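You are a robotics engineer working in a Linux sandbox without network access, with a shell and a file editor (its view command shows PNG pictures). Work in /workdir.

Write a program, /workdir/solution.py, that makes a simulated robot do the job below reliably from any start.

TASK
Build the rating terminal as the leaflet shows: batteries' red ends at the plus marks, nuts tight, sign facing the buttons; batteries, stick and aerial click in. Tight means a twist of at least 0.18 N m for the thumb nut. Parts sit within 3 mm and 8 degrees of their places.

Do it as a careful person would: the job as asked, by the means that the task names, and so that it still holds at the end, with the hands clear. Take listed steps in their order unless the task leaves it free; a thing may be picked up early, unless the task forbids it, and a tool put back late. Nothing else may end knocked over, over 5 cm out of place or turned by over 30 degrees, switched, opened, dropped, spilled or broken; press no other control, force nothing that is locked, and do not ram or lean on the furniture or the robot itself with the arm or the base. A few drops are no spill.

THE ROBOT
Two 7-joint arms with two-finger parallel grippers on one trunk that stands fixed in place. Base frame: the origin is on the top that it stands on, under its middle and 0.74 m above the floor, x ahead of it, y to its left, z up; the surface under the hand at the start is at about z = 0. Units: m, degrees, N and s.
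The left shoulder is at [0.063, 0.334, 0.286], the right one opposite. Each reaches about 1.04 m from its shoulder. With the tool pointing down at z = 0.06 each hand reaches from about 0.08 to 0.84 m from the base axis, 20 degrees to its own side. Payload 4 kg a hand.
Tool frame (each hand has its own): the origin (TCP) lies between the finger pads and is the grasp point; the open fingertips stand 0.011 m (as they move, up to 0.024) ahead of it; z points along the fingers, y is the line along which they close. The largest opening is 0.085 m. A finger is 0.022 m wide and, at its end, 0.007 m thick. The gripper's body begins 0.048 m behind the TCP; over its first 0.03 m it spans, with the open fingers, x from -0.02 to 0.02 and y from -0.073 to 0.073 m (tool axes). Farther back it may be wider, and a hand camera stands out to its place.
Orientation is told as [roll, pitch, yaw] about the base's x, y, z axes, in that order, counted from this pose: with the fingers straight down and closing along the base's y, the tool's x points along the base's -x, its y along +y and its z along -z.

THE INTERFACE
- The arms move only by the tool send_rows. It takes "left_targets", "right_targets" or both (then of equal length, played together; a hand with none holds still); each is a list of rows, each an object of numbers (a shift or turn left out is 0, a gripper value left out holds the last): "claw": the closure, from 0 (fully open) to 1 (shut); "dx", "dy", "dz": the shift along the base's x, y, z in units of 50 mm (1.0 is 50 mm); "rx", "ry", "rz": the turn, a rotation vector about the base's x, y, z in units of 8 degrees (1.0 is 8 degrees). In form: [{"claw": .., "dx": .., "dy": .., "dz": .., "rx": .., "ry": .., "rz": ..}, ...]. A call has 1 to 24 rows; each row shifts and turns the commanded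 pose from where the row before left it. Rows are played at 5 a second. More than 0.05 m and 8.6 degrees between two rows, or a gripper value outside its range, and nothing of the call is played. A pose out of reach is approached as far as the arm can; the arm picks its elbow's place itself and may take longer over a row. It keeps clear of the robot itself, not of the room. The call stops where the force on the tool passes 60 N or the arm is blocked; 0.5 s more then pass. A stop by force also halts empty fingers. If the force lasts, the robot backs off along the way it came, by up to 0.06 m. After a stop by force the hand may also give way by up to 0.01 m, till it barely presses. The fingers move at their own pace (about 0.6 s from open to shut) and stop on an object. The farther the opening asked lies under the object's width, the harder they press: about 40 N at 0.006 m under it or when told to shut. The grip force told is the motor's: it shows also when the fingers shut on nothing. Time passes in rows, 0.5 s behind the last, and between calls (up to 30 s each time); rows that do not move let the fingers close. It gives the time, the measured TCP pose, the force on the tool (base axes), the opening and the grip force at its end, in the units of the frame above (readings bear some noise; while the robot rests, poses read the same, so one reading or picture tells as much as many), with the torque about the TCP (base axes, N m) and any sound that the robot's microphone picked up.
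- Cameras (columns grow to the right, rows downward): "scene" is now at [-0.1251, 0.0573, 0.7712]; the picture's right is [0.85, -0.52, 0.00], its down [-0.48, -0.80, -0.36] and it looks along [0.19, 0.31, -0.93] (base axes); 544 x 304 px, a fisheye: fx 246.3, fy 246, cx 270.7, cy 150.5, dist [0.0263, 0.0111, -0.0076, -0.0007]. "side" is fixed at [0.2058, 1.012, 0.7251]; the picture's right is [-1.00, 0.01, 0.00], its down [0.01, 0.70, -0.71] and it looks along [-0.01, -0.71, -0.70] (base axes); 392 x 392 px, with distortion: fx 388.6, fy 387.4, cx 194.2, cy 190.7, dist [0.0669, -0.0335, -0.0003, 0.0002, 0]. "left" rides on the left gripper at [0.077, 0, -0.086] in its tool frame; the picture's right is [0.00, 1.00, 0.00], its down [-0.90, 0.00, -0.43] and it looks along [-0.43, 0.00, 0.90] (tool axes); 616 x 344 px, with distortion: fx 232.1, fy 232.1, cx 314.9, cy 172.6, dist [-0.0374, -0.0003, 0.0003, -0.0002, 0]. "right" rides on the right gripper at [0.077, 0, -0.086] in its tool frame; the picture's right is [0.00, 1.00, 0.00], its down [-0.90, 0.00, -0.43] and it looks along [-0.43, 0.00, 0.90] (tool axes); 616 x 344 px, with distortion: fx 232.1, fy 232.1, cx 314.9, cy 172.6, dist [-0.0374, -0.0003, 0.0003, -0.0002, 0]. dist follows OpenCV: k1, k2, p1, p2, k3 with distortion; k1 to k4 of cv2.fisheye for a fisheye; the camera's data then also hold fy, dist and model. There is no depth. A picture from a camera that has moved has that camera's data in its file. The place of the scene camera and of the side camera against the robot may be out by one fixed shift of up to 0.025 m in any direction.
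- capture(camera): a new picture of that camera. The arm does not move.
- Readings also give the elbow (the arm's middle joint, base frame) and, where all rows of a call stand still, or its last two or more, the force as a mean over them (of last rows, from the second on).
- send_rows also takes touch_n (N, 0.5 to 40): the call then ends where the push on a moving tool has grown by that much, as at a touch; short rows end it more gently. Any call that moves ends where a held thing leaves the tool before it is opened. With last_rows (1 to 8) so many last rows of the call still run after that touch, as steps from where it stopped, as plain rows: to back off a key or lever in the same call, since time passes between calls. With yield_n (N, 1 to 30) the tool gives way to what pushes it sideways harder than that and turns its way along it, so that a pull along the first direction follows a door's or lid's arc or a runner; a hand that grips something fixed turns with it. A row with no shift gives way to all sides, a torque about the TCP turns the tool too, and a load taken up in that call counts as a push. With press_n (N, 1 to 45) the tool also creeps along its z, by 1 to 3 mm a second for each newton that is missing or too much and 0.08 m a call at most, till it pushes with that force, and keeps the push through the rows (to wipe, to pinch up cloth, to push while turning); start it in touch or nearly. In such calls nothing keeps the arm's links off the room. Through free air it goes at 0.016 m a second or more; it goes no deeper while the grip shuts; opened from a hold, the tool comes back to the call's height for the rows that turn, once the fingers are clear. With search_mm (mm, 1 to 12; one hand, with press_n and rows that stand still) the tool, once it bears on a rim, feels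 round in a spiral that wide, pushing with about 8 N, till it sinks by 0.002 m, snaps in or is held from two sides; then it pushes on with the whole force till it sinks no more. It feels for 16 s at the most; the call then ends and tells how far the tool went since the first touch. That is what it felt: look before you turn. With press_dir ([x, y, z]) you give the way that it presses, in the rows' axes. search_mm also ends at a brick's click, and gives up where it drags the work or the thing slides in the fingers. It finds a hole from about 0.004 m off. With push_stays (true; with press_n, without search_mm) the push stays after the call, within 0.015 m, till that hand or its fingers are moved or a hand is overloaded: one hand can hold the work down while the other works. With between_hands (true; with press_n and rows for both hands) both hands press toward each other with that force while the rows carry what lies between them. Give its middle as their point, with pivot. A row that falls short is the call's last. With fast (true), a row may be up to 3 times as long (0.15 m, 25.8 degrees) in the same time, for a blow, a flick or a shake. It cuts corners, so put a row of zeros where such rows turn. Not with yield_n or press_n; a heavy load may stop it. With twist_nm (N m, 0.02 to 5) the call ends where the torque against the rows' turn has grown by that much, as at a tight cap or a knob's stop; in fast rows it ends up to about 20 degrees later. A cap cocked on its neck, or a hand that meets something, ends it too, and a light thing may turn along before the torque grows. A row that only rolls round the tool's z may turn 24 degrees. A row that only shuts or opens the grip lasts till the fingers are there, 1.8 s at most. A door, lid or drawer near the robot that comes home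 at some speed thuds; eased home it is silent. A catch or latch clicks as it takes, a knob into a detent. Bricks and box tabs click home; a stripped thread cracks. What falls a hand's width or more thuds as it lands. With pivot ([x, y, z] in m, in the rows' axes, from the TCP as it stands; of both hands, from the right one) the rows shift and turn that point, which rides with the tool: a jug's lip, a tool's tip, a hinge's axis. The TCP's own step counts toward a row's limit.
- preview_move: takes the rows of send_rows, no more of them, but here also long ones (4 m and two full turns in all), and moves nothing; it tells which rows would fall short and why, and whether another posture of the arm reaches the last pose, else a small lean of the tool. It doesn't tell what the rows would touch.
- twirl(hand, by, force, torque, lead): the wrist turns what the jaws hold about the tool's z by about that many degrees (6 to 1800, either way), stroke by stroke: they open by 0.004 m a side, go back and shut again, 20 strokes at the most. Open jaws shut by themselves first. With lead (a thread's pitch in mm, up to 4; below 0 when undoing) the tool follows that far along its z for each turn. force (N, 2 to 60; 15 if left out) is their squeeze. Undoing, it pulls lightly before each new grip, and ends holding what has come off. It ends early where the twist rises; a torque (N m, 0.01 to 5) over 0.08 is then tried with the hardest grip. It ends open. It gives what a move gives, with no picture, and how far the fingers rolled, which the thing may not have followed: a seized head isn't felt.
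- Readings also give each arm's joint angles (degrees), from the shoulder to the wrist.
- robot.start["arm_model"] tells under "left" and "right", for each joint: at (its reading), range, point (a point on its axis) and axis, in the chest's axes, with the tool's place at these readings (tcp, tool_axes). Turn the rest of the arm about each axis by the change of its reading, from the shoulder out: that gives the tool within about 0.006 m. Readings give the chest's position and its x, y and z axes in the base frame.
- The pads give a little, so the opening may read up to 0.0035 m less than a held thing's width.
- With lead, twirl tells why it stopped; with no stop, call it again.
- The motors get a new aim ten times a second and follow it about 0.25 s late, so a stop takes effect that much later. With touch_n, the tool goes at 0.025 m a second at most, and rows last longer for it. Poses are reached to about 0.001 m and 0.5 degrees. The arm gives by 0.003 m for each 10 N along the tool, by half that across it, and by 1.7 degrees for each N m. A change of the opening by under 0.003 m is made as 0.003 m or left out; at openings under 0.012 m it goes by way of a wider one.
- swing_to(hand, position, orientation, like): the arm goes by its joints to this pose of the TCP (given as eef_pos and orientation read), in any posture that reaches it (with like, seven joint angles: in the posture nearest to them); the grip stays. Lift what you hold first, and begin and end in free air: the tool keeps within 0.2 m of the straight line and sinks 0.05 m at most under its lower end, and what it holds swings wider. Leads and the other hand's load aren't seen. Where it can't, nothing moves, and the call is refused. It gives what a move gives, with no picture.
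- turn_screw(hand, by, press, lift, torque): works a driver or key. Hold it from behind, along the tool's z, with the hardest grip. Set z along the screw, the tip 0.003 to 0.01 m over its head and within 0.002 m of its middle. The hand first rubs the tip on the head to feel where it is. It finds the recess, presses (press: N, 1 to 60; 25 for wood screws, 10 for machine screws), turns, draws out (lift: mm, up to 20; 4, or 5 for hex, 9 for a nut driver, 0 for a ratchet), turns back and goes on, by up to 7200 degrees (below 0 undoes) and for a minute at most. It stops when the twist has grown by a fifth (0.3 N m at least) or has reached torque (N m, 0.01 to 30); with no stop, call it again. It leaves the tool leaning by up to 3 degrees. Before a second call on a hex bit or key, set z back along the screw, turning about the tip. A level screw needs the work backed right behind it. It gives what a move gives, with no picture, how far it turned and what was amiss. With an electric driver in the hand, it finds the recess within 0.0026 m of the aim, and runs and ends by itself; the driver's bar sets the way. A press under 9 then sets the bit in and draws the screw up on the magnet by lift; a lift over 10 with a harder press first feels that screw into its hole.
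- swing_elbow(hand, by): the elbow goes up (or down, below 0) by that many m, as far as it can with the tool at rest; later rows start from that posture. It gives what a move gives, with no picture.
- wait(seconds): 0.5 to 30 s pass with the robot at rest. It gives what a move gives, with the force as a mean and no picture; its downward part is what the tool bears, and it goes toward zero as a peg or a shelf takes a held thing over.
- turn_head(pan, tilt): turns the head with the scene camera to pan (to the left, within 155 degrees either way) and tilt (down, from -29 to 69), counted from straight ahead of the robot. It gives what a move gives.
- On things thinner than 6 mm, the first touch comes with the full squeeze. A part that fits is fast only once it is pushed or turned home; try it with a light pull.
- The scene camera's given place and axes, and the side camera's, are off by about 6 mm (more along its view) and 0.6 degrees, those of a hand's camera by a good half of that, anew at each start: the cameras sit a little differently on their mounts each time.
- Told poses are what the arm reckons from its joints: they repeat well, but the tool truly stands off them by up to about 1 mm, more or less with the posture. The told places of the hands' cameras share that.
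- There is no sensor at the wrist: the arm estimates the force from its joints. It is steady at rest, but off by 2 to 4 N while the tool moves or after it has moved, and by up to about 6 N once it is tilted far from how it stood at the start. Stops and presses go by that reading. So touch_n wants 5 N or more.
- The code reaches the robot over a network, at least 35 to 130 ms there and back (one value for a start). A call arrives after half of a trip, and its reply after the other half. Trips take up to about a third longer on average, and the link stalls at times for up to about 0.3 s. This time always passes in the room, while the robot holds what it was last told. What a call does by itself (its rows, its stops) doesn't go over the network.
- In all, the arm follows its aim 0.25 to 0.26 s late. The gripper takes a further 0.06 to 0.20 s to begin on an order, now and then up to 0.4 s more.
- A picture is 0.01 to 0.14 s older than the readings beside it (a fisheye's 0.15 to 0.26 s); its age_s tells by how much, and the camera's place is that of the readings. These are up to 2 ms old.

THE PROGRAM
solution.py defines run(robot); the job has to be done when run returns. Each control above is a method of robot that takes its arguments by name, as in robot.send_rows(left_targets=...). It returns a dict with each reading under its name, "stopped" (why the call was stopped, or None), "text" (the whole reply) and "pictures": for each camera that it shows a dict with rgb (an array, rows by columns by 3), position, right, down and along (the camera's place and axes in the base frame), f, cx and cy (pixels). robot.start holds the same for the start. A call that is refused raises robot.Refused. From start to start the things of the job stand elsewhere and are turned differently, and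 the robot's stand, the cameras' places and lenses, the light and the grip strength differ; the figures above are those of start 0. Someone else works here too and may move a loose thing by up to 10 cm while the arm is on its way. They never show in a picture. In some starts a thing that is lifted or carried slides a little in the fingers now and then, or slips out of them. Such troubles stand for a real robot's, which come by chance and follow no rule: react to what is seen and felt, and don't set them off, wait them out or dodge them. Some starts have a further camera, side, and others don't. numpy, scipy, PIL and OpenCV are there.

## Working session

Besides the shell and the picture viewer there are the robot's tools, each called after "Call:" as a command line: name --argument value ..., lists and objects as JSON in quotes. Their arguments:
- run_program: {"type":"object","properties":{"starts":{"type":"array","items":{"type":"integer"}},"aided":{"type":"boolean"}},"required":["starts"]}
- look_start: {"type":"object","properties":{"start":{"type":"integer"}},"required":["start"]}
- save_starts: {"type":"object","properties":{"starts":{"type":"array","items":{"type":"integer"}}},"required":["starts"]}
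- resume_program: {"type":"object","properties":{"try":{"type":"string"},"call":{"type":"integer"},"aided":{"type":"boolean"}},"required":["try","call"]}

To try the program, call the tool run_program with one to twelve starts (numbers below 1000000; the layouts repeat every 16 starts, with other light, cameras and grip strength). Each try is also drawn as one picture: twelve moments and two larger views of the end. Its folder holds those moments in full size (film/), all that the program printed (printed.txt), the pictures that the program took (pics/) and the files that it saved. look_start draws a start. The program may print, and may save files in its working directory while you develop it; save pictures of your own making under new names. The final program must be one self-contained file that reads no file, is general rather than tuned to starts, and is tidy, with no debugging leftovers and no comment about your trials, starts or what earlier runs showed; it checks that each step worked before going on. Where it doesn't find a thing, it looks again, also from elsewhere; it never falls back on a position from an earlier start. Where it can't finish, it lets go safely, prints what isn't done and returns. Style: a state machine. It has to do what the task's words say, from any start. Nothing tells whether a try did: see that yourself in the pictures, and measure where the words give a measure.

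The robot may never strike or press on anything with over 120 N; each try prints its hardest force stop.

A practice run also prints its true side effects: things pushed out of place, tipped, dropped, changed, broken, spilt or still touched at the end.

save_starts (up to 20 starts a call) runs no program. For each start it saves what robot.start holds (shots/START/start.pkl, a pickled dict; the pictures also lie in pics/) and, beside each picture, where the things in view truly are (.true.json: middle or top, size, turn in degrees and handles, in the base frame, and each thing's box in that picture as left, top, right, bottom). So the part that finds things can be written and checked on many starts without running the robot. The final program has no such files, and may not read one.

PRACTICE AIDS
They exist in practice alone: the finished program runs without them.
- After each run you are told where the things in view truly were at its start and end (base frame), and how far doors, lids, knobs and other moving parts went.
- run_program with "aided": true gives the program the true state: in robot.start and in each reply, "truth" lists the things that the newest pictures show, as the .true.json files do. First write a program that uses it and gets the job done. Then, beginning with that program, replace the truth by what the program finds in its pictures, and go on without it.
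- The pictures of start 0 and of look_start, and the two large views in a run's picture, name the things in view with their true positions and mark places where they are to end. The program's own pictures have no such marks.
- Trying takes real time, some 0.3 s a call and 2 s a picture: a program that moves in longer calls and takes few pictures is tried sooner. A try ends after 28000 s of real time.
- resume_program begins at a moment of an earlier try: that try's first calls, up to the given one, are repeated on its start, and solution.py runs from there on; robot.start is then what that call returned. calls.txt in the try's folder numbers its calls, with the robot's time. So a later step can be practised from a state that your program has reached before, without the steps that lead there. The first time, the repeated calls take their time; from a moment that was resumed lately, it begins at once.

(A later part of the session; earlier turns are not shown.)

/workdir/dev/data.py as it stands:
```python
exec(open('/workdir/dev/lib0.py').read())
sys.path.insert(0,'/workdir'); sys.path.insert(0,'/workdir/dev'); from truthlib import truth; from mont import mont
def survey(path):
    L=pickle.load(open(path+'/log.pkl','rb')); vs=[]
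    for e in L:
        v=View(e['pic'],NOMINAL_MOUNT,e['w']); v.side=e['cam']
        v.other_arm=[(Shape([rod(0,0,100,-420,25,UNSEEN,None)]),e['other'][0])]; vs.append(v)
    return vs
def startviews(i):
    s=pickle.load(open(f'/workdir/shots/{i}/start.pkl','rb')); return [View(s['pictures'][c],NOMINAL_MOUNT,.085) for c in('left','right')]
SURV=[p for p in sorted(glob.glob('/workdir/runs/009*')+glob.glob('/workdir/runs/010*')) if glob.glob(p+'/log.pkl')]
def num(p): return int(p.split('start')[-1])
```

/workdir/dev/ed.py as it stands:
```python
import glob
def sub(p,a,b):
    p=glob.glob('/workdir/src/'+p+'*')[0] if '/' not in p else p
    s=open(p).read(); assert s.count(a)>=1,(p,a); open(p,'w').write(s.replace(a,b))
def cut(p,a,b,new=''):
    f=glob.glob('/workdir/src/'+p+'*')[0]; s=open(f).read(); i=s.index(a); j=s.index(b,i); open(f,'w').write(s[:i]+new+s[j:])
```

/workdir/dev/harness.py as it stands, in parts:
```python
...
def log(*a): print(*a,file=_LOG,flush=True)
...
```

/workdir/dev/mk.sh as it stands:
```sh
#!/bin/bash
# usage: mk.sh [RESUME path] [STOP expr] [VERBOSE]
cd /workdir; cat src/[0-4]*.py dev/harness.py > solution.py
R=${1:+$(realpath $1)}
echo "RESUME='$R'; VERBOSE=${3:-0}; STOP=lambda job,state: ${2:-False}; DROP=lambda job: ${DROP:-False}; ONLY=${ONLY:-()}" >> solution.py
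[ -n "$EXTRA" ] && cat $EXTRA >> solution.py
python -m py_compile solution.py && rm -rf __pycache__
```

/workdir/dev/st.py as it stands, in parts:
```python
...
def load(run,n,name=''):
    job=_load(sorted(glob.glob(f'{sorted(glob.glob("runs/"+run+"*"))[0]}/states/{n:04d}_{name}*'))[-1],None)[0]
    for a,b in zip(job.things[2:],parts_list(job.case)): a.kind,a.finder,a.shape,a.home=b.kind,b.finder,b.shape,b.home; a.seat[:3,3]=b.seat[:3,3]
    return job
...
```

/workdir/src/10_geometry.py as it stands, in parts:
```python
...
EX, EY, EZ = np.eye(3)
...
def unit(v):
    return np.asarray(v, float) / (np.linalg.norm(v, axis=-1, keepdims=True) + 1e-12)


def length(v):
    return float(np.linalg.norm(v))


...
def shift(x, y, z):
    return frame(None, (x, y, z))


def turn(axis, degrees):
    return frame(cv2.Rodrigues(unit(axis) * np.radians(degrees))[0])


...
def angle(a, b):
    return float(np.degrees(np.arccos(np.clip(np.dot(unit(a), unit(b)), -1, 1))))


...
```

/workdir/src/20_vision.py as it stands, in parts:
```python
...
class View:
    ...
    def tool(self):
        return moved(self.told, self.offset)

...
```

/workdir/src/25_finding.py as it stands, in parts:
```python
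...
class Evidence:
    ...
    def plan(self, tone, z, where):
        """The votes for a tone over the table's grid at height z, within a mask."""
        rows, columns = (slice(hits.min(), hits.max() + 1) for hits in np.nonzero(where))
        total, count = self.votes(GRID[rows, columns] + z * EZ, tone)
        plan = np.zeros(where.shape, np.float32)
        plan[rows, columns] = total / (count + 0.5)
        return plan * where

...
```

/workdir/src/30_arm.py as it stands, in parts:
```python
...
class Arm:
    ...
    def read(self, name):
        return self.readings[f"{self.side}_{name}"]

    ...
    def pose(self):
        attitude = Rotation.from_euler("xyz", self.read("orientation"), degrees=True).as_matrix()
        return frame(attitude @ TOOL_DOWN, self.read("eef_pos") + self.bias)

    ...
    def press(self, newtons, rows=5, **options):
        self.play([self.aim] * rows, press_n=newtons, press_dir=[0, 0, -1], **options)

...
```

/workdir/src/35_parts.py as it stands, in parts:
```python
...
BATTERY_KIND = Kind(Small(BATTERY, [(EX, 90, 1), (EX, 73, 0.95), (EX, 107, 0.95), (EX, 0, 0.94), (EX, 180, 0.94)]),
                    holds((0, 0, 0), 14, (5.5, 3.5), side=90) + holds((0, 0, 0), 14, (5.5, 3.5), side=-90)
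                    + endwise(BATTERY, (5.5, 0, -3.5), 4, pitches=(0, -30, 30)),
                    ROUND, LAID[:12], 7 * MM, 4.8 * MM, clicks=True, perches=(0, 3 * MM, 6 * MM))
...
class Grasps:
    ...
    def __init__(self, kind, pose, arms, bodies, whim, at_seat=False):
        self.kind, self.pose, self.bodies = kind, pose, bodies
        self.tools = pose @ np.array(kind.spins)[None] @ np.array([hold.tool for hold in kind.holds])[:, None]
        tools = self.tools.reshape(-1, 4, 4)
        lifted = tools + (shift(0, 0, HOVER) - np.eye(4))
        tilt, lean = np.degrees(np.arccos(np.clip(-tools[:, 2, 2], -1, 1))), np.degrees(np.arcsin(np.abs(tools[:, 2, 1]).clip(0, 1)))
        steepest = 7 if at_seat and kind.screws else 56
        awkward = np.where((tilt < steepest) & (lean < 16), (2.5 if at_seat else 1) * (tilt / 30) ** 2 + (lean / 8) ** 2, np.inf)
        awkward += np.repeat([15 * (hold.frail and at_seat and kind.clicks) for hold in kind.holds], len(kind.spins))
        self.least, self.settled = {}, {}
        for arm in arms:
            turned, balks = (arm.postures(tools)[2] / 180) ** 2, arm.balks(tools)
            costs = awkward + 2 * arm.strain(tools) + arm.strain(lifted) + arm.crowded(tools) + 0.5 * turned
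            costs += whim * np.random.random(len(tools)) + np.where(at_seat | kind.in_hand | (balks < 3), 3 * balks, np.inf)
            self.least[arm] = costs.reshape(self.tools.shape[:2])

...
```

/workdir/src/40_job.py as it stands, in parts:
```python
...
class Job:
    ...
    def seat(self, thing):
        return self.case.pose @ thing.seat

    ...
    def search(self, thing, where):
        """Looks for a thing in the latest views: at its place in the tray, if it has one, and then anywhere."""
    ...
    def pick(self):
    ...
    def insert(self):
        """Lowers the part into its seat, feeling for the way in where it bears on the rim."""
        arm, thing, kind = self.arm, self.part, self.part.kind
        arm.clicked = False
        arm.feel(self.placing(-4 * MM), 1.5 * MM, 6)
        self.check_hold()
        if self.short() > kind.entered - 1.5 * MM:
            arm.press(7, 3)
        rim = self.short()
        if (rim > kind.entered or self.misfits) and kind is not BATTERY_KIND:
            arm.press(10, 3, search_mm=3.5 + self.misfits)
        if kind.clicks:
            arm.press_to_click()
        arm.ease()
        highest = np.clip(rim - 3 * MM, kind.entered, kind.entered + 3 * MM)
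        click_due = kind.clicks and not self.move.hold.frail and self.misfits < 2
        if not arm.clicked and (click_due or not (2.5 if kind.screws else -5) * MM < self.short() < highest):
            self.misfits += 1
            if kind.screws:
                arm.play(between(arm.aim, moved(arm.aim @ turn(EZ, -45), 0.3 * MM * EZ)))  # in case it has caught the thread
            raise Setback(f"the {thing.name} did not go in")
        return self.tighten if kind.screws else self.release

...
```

```bash
cd /workdir; grep -v "swing\|preview\|cpu\|recover\|fit#\|'touch_n': 9\|{} z\|twirl\|release\|insert\|wait\|press_n\|'touch_n': 6" runs/044_start87/log.txt | awk '/SETBACK/{p=1} /approach face/{p=0} p' | cut -c1-175 | head -70; echo ------; awk '/approach face/{p=1} /approach thumb/{p=0} p' runs/044_start80/log.txt | grep -v "swing\|preview\|cpu\|recover\|'touch_n': 9" | cut -c1-150 | head -60
```

```text
  !! SETBACK stopped in row 10 (right hand): the held thing left the tool; the commanded pose is now the measured one
[283 t=391.5] seek red button  
[289 t=396.2] approach red button  
[301 t=416.1] pick  [203.53 137.28  15.89] tip102 
     move left STAGE [218.72 148.    18.74] cost 5.5 tilt 33,34 open 46,46 [ 0.38 49.76 10.57 20.27]
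  !! SETBACK stopped in row 15 (left hand): the held thing left the tool; the commanded pose is now the measured one
[316 t=439.8] seek red button  
[322 t=445.4] approach red button  
[334 t=466.2] pick  [369.55 190.83  15.9 ] tip103 
     move right STAGE [484.64  16.75  18.74] cost 9.2 tilt 32,34 open 40,46 [   0.6    69.36 -133.49   32.37]
[351 t=497.1] set_down   
[358 t=507.0] approach red button  
[373 t=528.0] pick  [372.06 135.36  15.83] tip101 
     move right STAGE [484.64  16.75  18.74] cost 7.2 tilt 34,34 open 46,46 [ 0.6  69.36 46.51 32.37]
     noway right 0 ways [0.35 0.15 0.08] -30 -> [ 0.49 -0.01  0.06] 120 [  0.59  66.45  55.31  35.49   0.55  58.8  -51.26  39.91] [81. 53. 11. 76. 27. 63. 61.]
  !! SETBACK the right arm has no way there
[392 t=564.9] set_down   
[400 t=575.3] approach red button  
     noway right 0 ways [0.38 0.4  0.09] 90 -> [0.3  0.4  0.13] 270 [   0.65   35.03 -127.94   30.62    0.62   31.8    42.19   25.75] [  63.   61.    9.   57.  -42.   38. -122
  !! SETBACK the right arm has no way there
[404 t=604.9] examine   
[413 t=616.0] approach red button  
[421 t=630.4] pick  [383.37 426.28  15.79] tip102 
     move left STAGE [343.36 160.75  18.74] cost 6.4 tilt 33,34 open 46,46 [ 0.37 43.29 20.26 46.05]
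[433 t=650.9] set_down   
[440 t=660.9] approach red button  
[455 t=675.5] pick  [335.89 147.64  15.85] tip101 
     move left STAGE [343.36 160.75  18.74] cost 8.4 tilt 34,34 open 46,46 [ 0.37 43.29 20.26 46.05]
[470 t=696.4] set_down   
[477 t=705.9] approach red button  
[487 t=712.5] pick  [324.26 147.78  15.83] tip101 
     move left STAGE [331.36 160.75  18.74] cost 8.1 tilt 34,34 open 46,46 [ 0.36 42.07 18.38 47.5 ]
[499 t=727.4] set_down   
[506 t=737.0] approach red button  
[516 t=743.0] pick  [323.62 146.02  15.81] tip101 
     move left STAGE [384.   409.28  18.74] cost 5.2 tilt 34,34 open 46,46 [  0.34  38.28 -16.24  59.5 ]
[528 t=758.7] set_down   
[535 t=768.6] approach red button  
[548 t=780.4] pick  [322.72 146.59  15.85] tip101 
     move left STAGE [324.   121.28  18.74] cost 12.9 tilt 34,34 open 46,46 [  0.47  60.19 -18.43  21.21]
[563 t=801.8] set_down   
[570 t=811.3] approach red button  
[580 t=817.2] pick  [323.14 147.01  15.84] tip101 
     move left STAGE [384.   409.28  18.74] cost 11.0 tilt 34,34 open 46,46 [  0.34  38.28 -16.24  59.5 ]
[592 t=837.0] set_down   
[600 t=847.9] approach red button  
     noway left 0 ways [0.4  0.16 0.12] 90 -> [0.32 0.16 0.08] 90 [   0.35   60.02 -163.98   67.56    0.28   53.68  171.6    77.17] [-47.  54. -49. 124. -36.  30. 132.]
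  !! SETBACK the left arm has no way there
[610 t=869.1] examine   
[616 t=877.2] approach red button  
[626 t=889.3] pick  [324.45 137.78  15.8 ] tip102 
     move left STAGE [384.   409.28  18.74] cost 8.0 tilt 33,34 open 46,46 [  0.34  38.28 -16.24  59.5 ]
[638 t=908.9] set_down   
[645 t=918.3] approach red button  
[655 t=924.3] pick  [299.49 147.64  15.8 ] tip102 
     move left STAGE [300.   133.28  18.74] cost 9.6 tilt 36,34 open 46,46 [  0.45  57.44 -16.22  20.87]
[667 t=941.3] set_down   
[674 t=951.0] approach red button  
[698 t=977.8] pick  [297.07 150.24  15.82] tip101 
     move right STAGE [287.25 143.36  18.74] cost 7.5 tilt 34,34 open 46,46 [ 0.57 63.11 45.33 35.3 ]
[713 t=1003.9] set_down   
[721 t=1014.6] approach red button  
[734 t=1032.4] pick  [384.19 426.9   15.89] tip101 
     move left STAGE [331.36 160.75  18.74] cost 7.0 tilt 34,34 open 46,46 [ 0.36 42.07 18.38 47.5 ]
[748 t=1054.1] set_down   
[755 t=1063.5] approach red button  
[765 t=1070.0] pick  [308.71 141.86  15.75] tip102 
     move left STAGE [307.36 160.75  18.74] cost 11.7 tilt 33,34 open 46,46 [ 0.34 39.68 14.22 50.79]
[777 t=1086.5] set_down   
[784 t=1095.8] approach red button  
------
[435 t=557.2] approach face plate  
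[444 t=570.3] pick  [182.73 598.76  23.62] tip0 
     move left seat cost 0.5 tilt 0,0 open 30,30 [  0.3   20.02 117.85   0.  ]
   #450 576.4 l 1 {} z 45.5 F [-1.7, 0.8, 0.7] w 0.0179 37.2
     fit#451 held q=0.87 d [ 0.3 -0.1 -0.1] [ 0.2  0.1 -0. ]
     fit#454 held q=0.90 d [ 0. -0. -0.] [ 0. -0. -0.]
     fit#459 held q=0.90 d [ 0.1 -0.1 -0.1] [-0.1  0.   0. ]
     fit#459 guide q=0.92 d [-0. -0. -0.] [ 0.  -0.   0.2]
     fit#462 guide q=0.81 d [-2.6 -0.9  0.1] [-0.   0.   0.1]
     fit#465 guide q=0.67 d [ 0.3  0.1 -0. ] [ 0.  -0.   0.2]
[467 t=593.9] insert   short 21.1
   #468 596.1 l 17 {'touch_n': 6} z 75.5 F [-0.9, 2.9, 1.0] w 0.0179 37.9 stopped in row 8 (left hand): TOUCH
   #469 597.5 l 3 {'press_n': 7} z 75.4 F [-2.4, 1.9, 7.5] w 0.0179 37.8
   #470 600.9 l 3 {'press_n': 10, 'search_mm': 3.5} z 68.8 F [-1.0, 1.9, 3.6] w 0.0179 37.8 the left tool went since the first touch: [0.0008, -0.001,
  !! SETBACK the face plate did not go in
   #471 602.5 r wait {'seconds': 1} z 331.7 F [-1.1, 0.3, -1.8] w 0.0404 0.0
     fit#473 held q=0.89 d [ 0.  -0.  -0.4] [-0.2 -1.6  0.1]
     fit#476 held q=0.90 d [ 0. -0. -0.] [-0. -0. -0.]
     fit#476 guide q=0.89 d [ 2.2  0.8 -0.1] [ 0.  -0.  -0.3]
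     fit#479 guide q=0.75 d [ 0.3  0.1 -0. ] [ 0.  -0.   0.1]
[481 t=609.5] insert   short 20.7
   #482 613.4 l 17 {'touch_n': 6} z 61.1 F [-2.3, 1.5, 1.5] w 0.0179 37.7 stopped in row 17 (left hand): TOUCH
   #483 630.6 l 3 {'press_n': 10, 'search_mm': 4.5} z 59.9 F [-3.8, -1.3, 10.5] w 0.0179 37.8 the left tool went since the first touch: [-0.0041, 0.00
[484 t=631.3] release   short -1.7
     fit#487 seat q=0.66 d [-1.9  0.5 -0.4] [0.1 0.  2.9]
     fit#493 seat q=0.94 d [-3.5  5.2  0.1] [0.2 0.2 2.9]
  !! SETBACK the face plate is not in its place
[493 t=643.3] approach face plate  
[526 t=677.1] pick  [298.18 275.36  39.66] tip0 
     move left seat cost 0.4 tilt 0,0 open 30,30 [  0.3   20.04 -61.91   0.  ]
   #532 683.5 l 1 {} z 61.3 F [-2.9, 0.9, 2.7] w 0.0179 37.4
     fit#533 held q=0.91 d [-0.4  0.2 -0.2] [ 0.1 -0.1  0. ]
     fit#536 held q=0.91 d [ 0.2  0.  -0.2] [ 0.  0. -0.]
     fit#539 held q=0.93 d [ 0.  -0.  -0.1] [ 0.1  0.  -0. ]
     fit#539 guide q=0.94 d [-1.5 -0.6 -0. ] [ 0.  -0.   2.5]
     fit#542 guide q=0.73 d [-0.7 -0.3  0. ] [0.  0.  0.1]
[544 t=691.1] insert   short 21.5
   #545 692.9 l 17 {'touch_n': 6} z 78.0 F [-2.0, 0.3, -0.6] w 0.0179 37.9 stopped in row 6 (left hand): TOUCH
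   #546 694.0 l 3 {'press_n': 7} z 77.3 F [-3.0, 4.0, 4.9] w 0.0179 38.0
   #547 705.1 l 3 {'press_n': 10, 'search_mm': 3.5} z 60.5 F [-3.8, 2.5, 4.1] w 0.0179 37.5 the left tool went since the first touch: [-0.0016, 0.0051
[547 t=705.1] release   short -0.8
     fit#550 seat q=0.84 d [0.1 4.  0.3] [ 0.4 -0.  -0.2]
```

```bash
cd /workdir; grep -v "swing\|preview\|cpu\|recover\|fit#\|'touch_n': 9\|{} z\|twirl\|release\|insert\|wait\|press_n\|'touch_n': 6" runs/044_start87/log.txt | awk '/\[784 t/{p=1} /approach face/{p=0} p' | cut -c1-135 | grep "pick\|move\|SETB" | head -24; cat > /tmp/a.py <<'E'
exec(open('/workdir/dev/st.py').read())
import re
for n in (455,487,548,655,734):
    job=load('044_start87',n,'pick'); t=job.part; job.misfits=0; job.left.barred=[]; job.right.barred=[]
    out=[]
    for name,T in (('seen',t.pose),('ideal',None)):
        if T is None:
            a=angle(t.pose[:3,2],EZ); ax=unit(np.cross(EZ,t.pose[:3,2])); c=t.centre
            T=shift(*c)@turn(ax,100.9-a)@shift(*-c)@t.pose
        t.pose=T; t.tries=0
        m=job.plan(); out.append(f'{name} tip {angle(T[:3,2],EZ):.1f} {m.arm.side} {m.cost:.1f} seat={np.allclose(m.goal,job.seat(t))} goal tip {angle(m.goal[:3,2],EZ):.0f} tilt {angle(m.pick.tool[:3,2],-EZ):.0f}')
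    print(n,*out,sep=' | ',flush=True)
J=[]
for f in glob.glob('runs/04[234]_*/log.txt'):
    part=None;k=0
    for l in open(f):
        m=re.search(r'approach (.*\S)',l)
        if m: part=m[1].split()[-1]
        if 'held q' in l or l.startswith('['): k=0
        m=re.search(r'guide q=(\S+) d \[(.*?)\]',l)
        if m and '044_start86' not in f:
            k+=1; d=length(np.array(m[2].split(),float))
            if k>1 and d>1.1: J.append((part,f[5:16],float(m[1]),round(float(d),1)))
print(sorted(J))
E
python /tmp/a.py
```

```text
[798 t=1109.1] pick  [324.49 145.31  15.92] tip101 
     move left seat cost 16.5 tilt 56,45 open 40,40 [ 0.35 54.54  3.71 15.37]
[844 t=1171.9] pick  [266.52  83.99  15.1 ] tip26 
     move right seat cost 0.8 tilt 26,0 open 40,40 [  0.62  58.1  -28.25   0.  ]
[877 t=1211.6] pick  [  90.21 -162.62   15.05] tip1 
     move left seat cost 1.0 tilt 16,15 open 40,40 [ 0.32 33.66  2.07  1.67]
  !! SETBACK no grasp takes the teal button further
[920 t=1267.3] pick  [ 53.72 118.14  15.03] tip0 
     move right seat cost 0.1 tilt 0,0 open 40,40 [  0.64  62.77 -20.83   0.  ]
[951 t=1303.2] pick  [220.9  -54.32  19.41] tip1 
     move left seat cost 0.0 tilt 1,0 open 40,40 [ 0.32 20.31 -0.48  0.  ]
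455 | seen tip 101.2 left 4.8 seat=False goal tip 101 tilt 34 | ideal tip 100.9 left 12.5 seat=True goal tip 0 tilt 56
487 | seen tip 101.3 left 4.8 seat=False goal tip 101 tilt 34 | ideal tip 100.9 left 12.7 seat=True goal tip 0 tilt 56
548 | seen tip 101.2 left 4.8 seat=False goal tip 101 tilt 34 | ideal tip 100.9 left 12.6 seat=True goal tip 0 tilt 56
655 | seen tip 101.5 left 4.6 seat=False goal tip 101 tilt 33 | ideal tip 100.9 left 12.8 seat=True goal tip 0 tilt 56
734 | seen tip 101.1 right 4.9 seat=False goal tip 101 tilt 34 | ideal tip 100.9 left 12.2 seat=True goal tip 0 tilt 56
[('aerial', '043_start76', 0.85, 1.4), ('battery', '042_start70', 0.86, 1.1), ('battery', '044_start94', 0.89, 1.2), ('button', '042_start70', 0.83, 1.8), ('button', '043_start74', 0.74, 7.4), ('button', '043_start79', 0.9, 1.6), ('nut', '043_start73', 0.96, 1.4), ('nut', '043_start74', 0.7, 1.2), ('nut', '043_start74', 0.89, 2.6), ('nut', '044_start94', 0.82, 1.1), ('plate', '042_start65', 0.93, 2.0), ('plate', '042_start66', 0.96, 2.0), ('plate', '044_start80', 0.81, 2.8), ('plate', '044_start81', 0.87, 3.1), ('plate', '044_start82', 0.95, 1.3)]
```

```bash
cd /workdir; grep -B9 -A12 "guide q=0.74 d \[.*7\.4" runs/043_start74*/log.txt | cut -c1-160; grep -B4 -A8 "guide q=0.87 d \[.*3\.[01]" runs/044_start81/log.txt | cut -c1-160
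```

```text
[295 t=377.5] insert   short 10.0
   #296 379.5 r 10 {'touch_n': 6} z 58.9 F [-2.4, 1.2, 2.9] w 0.0281 52.2 stopped in row 7 (right hand): TOUCH
   #297 380.7 r 3 {'press_n': 7} z 58.7 F [-1.9, 1.1, 3.8] w 0.0281 51.2
   #298 396.8 r 3 {'press_n': 10, 'search_mm': 3.5} z 53.0 F [-4.1, 4.7, 10.8] w 0.0281 51.8 the right tool went since the first touch: [0.0034, -0.0087, 0.0]
[299 t=397.6] release   short 0.0
     fit#303 guide q=0.64 d [ 3.9 -0.1  0. ] [ 0. -0. -1.]
     fit#303 seat q=0.67 d [ 0.8 -5.3  1.8] [-0.4 -1.6  0. ]
   #307 swing r [ 68.  45.  -1.  65.   1.  69. -28.] [-0.  0. -1. -0.  1.  0. -0.] [-0.2  0.3  0.3]
   #308 swing r [ 74.  45.  12.  66.  -9.  70. -22.] [ 0.  0.  0. -0.  0.  0.  0.] [-0.3  0.2  0.1]
     fit#311 guide q=0.74 d [-0.1 -7.4 -0.2] [0.1 0.  0. ]
     fit#311 seat q=0.76 d [ 0.5 -0.3  0.3] [-0.5 -0.9 -0. ]
     cpu 4
[311 t=410.7] approach yellow button  
   #315 swing l [-29.  10.  40.  93.  -7.  79.   9.] [-1. -0. -2. -0.  0.  0. -0.] [-0.2 -0.1 -0.1]
   #316 swing l [-18.  12.  53.  93. -10.  80.  13.] [-2. -0. -3. -0.  1.  0. -1.] [-0.2 -0.3 -0.2]
   #317 swing l [-10.  15.  67.  94. -14.  81.  18.] [-1. -0. -1. -0.  1.  0. -1.] [-0.2 -0.1 -0.4]
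[323 t=429.6] pick  [  95.57 -218.74   15.11] tip0 
     move left seat cost 1.1 tilt 15,15 open 40,40 [ 0.3  31.71 -9.22  8.13]
   #329 437.2 l 1 {} z 39.7 F [-1.5, -0.2, 0.6] w 0.0277 51.2
     fit#330 held q=0.77 d [ 0.7 -0.   0. ] [ 0.4  0.6 -0.4]
     fit#333 held q=0.93 d [ 0.1 -0.   0.1] [ 0.1  0.4 -0.1]
   #334 swing l [ 70.  48. -14.  79.  -5.  57. -77.] [ 0. -0.  0. -0.  0.  0. -0.] [-0.3 -0.4  0.5]
```

```bash
cd /workdir; cat > /tmp/e.py <<'E'
exec(open('dev/ed.py').read())
sub('35','''steepest = 7 if at_seat and kind.screws else 56''','''steepest = 7 if at_seat and kind.screws else 58.5''')
sub('40','''        if (rim > kind.entered or self.misfits) and kind is not BATTERY_KIND:
            arm.press(10, 3, search_mm=3.5 + self.misfits)''','''        if (rim > kind.entered or (kind.clicks and self.misfits)) and kind is not BATTERY_KIND:
            arm.press(10, 3, search_mm=3.5)''')
E
python /tmp/e.py; python /tmp/a.py | head -5 | cut -c1-75; cp -r src /tmp/src_bak12; rm -rf runs/042_*/pics runs/042_*/film runs/045_*/pics; dev/mk.sh
```

```text
455 | seen tip 101.2 left 12.6 seat=True goal tip 0 tilt 56 | ideal tip 100
487 | seen tip 101.3 left 12.7 seat=True goal tip 0 tilt 56 | ideal tip 100
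548 | seen tip 101.2 left 12.7 seat=True goal tip 0 tilt 56 | ideal tip 100
655 | seen tip 101.5 left 12.9 seat=True goal tip 0 tilt 57 | ideal tip 100
734 | seen tip 101.1 left 12.2 seat=True goal tip 0 tilt 56 | ideal tip 100
Exception ignored on flushing sys.stdout:
BrokenPipeError: [Errno 32] Broken pipe
```

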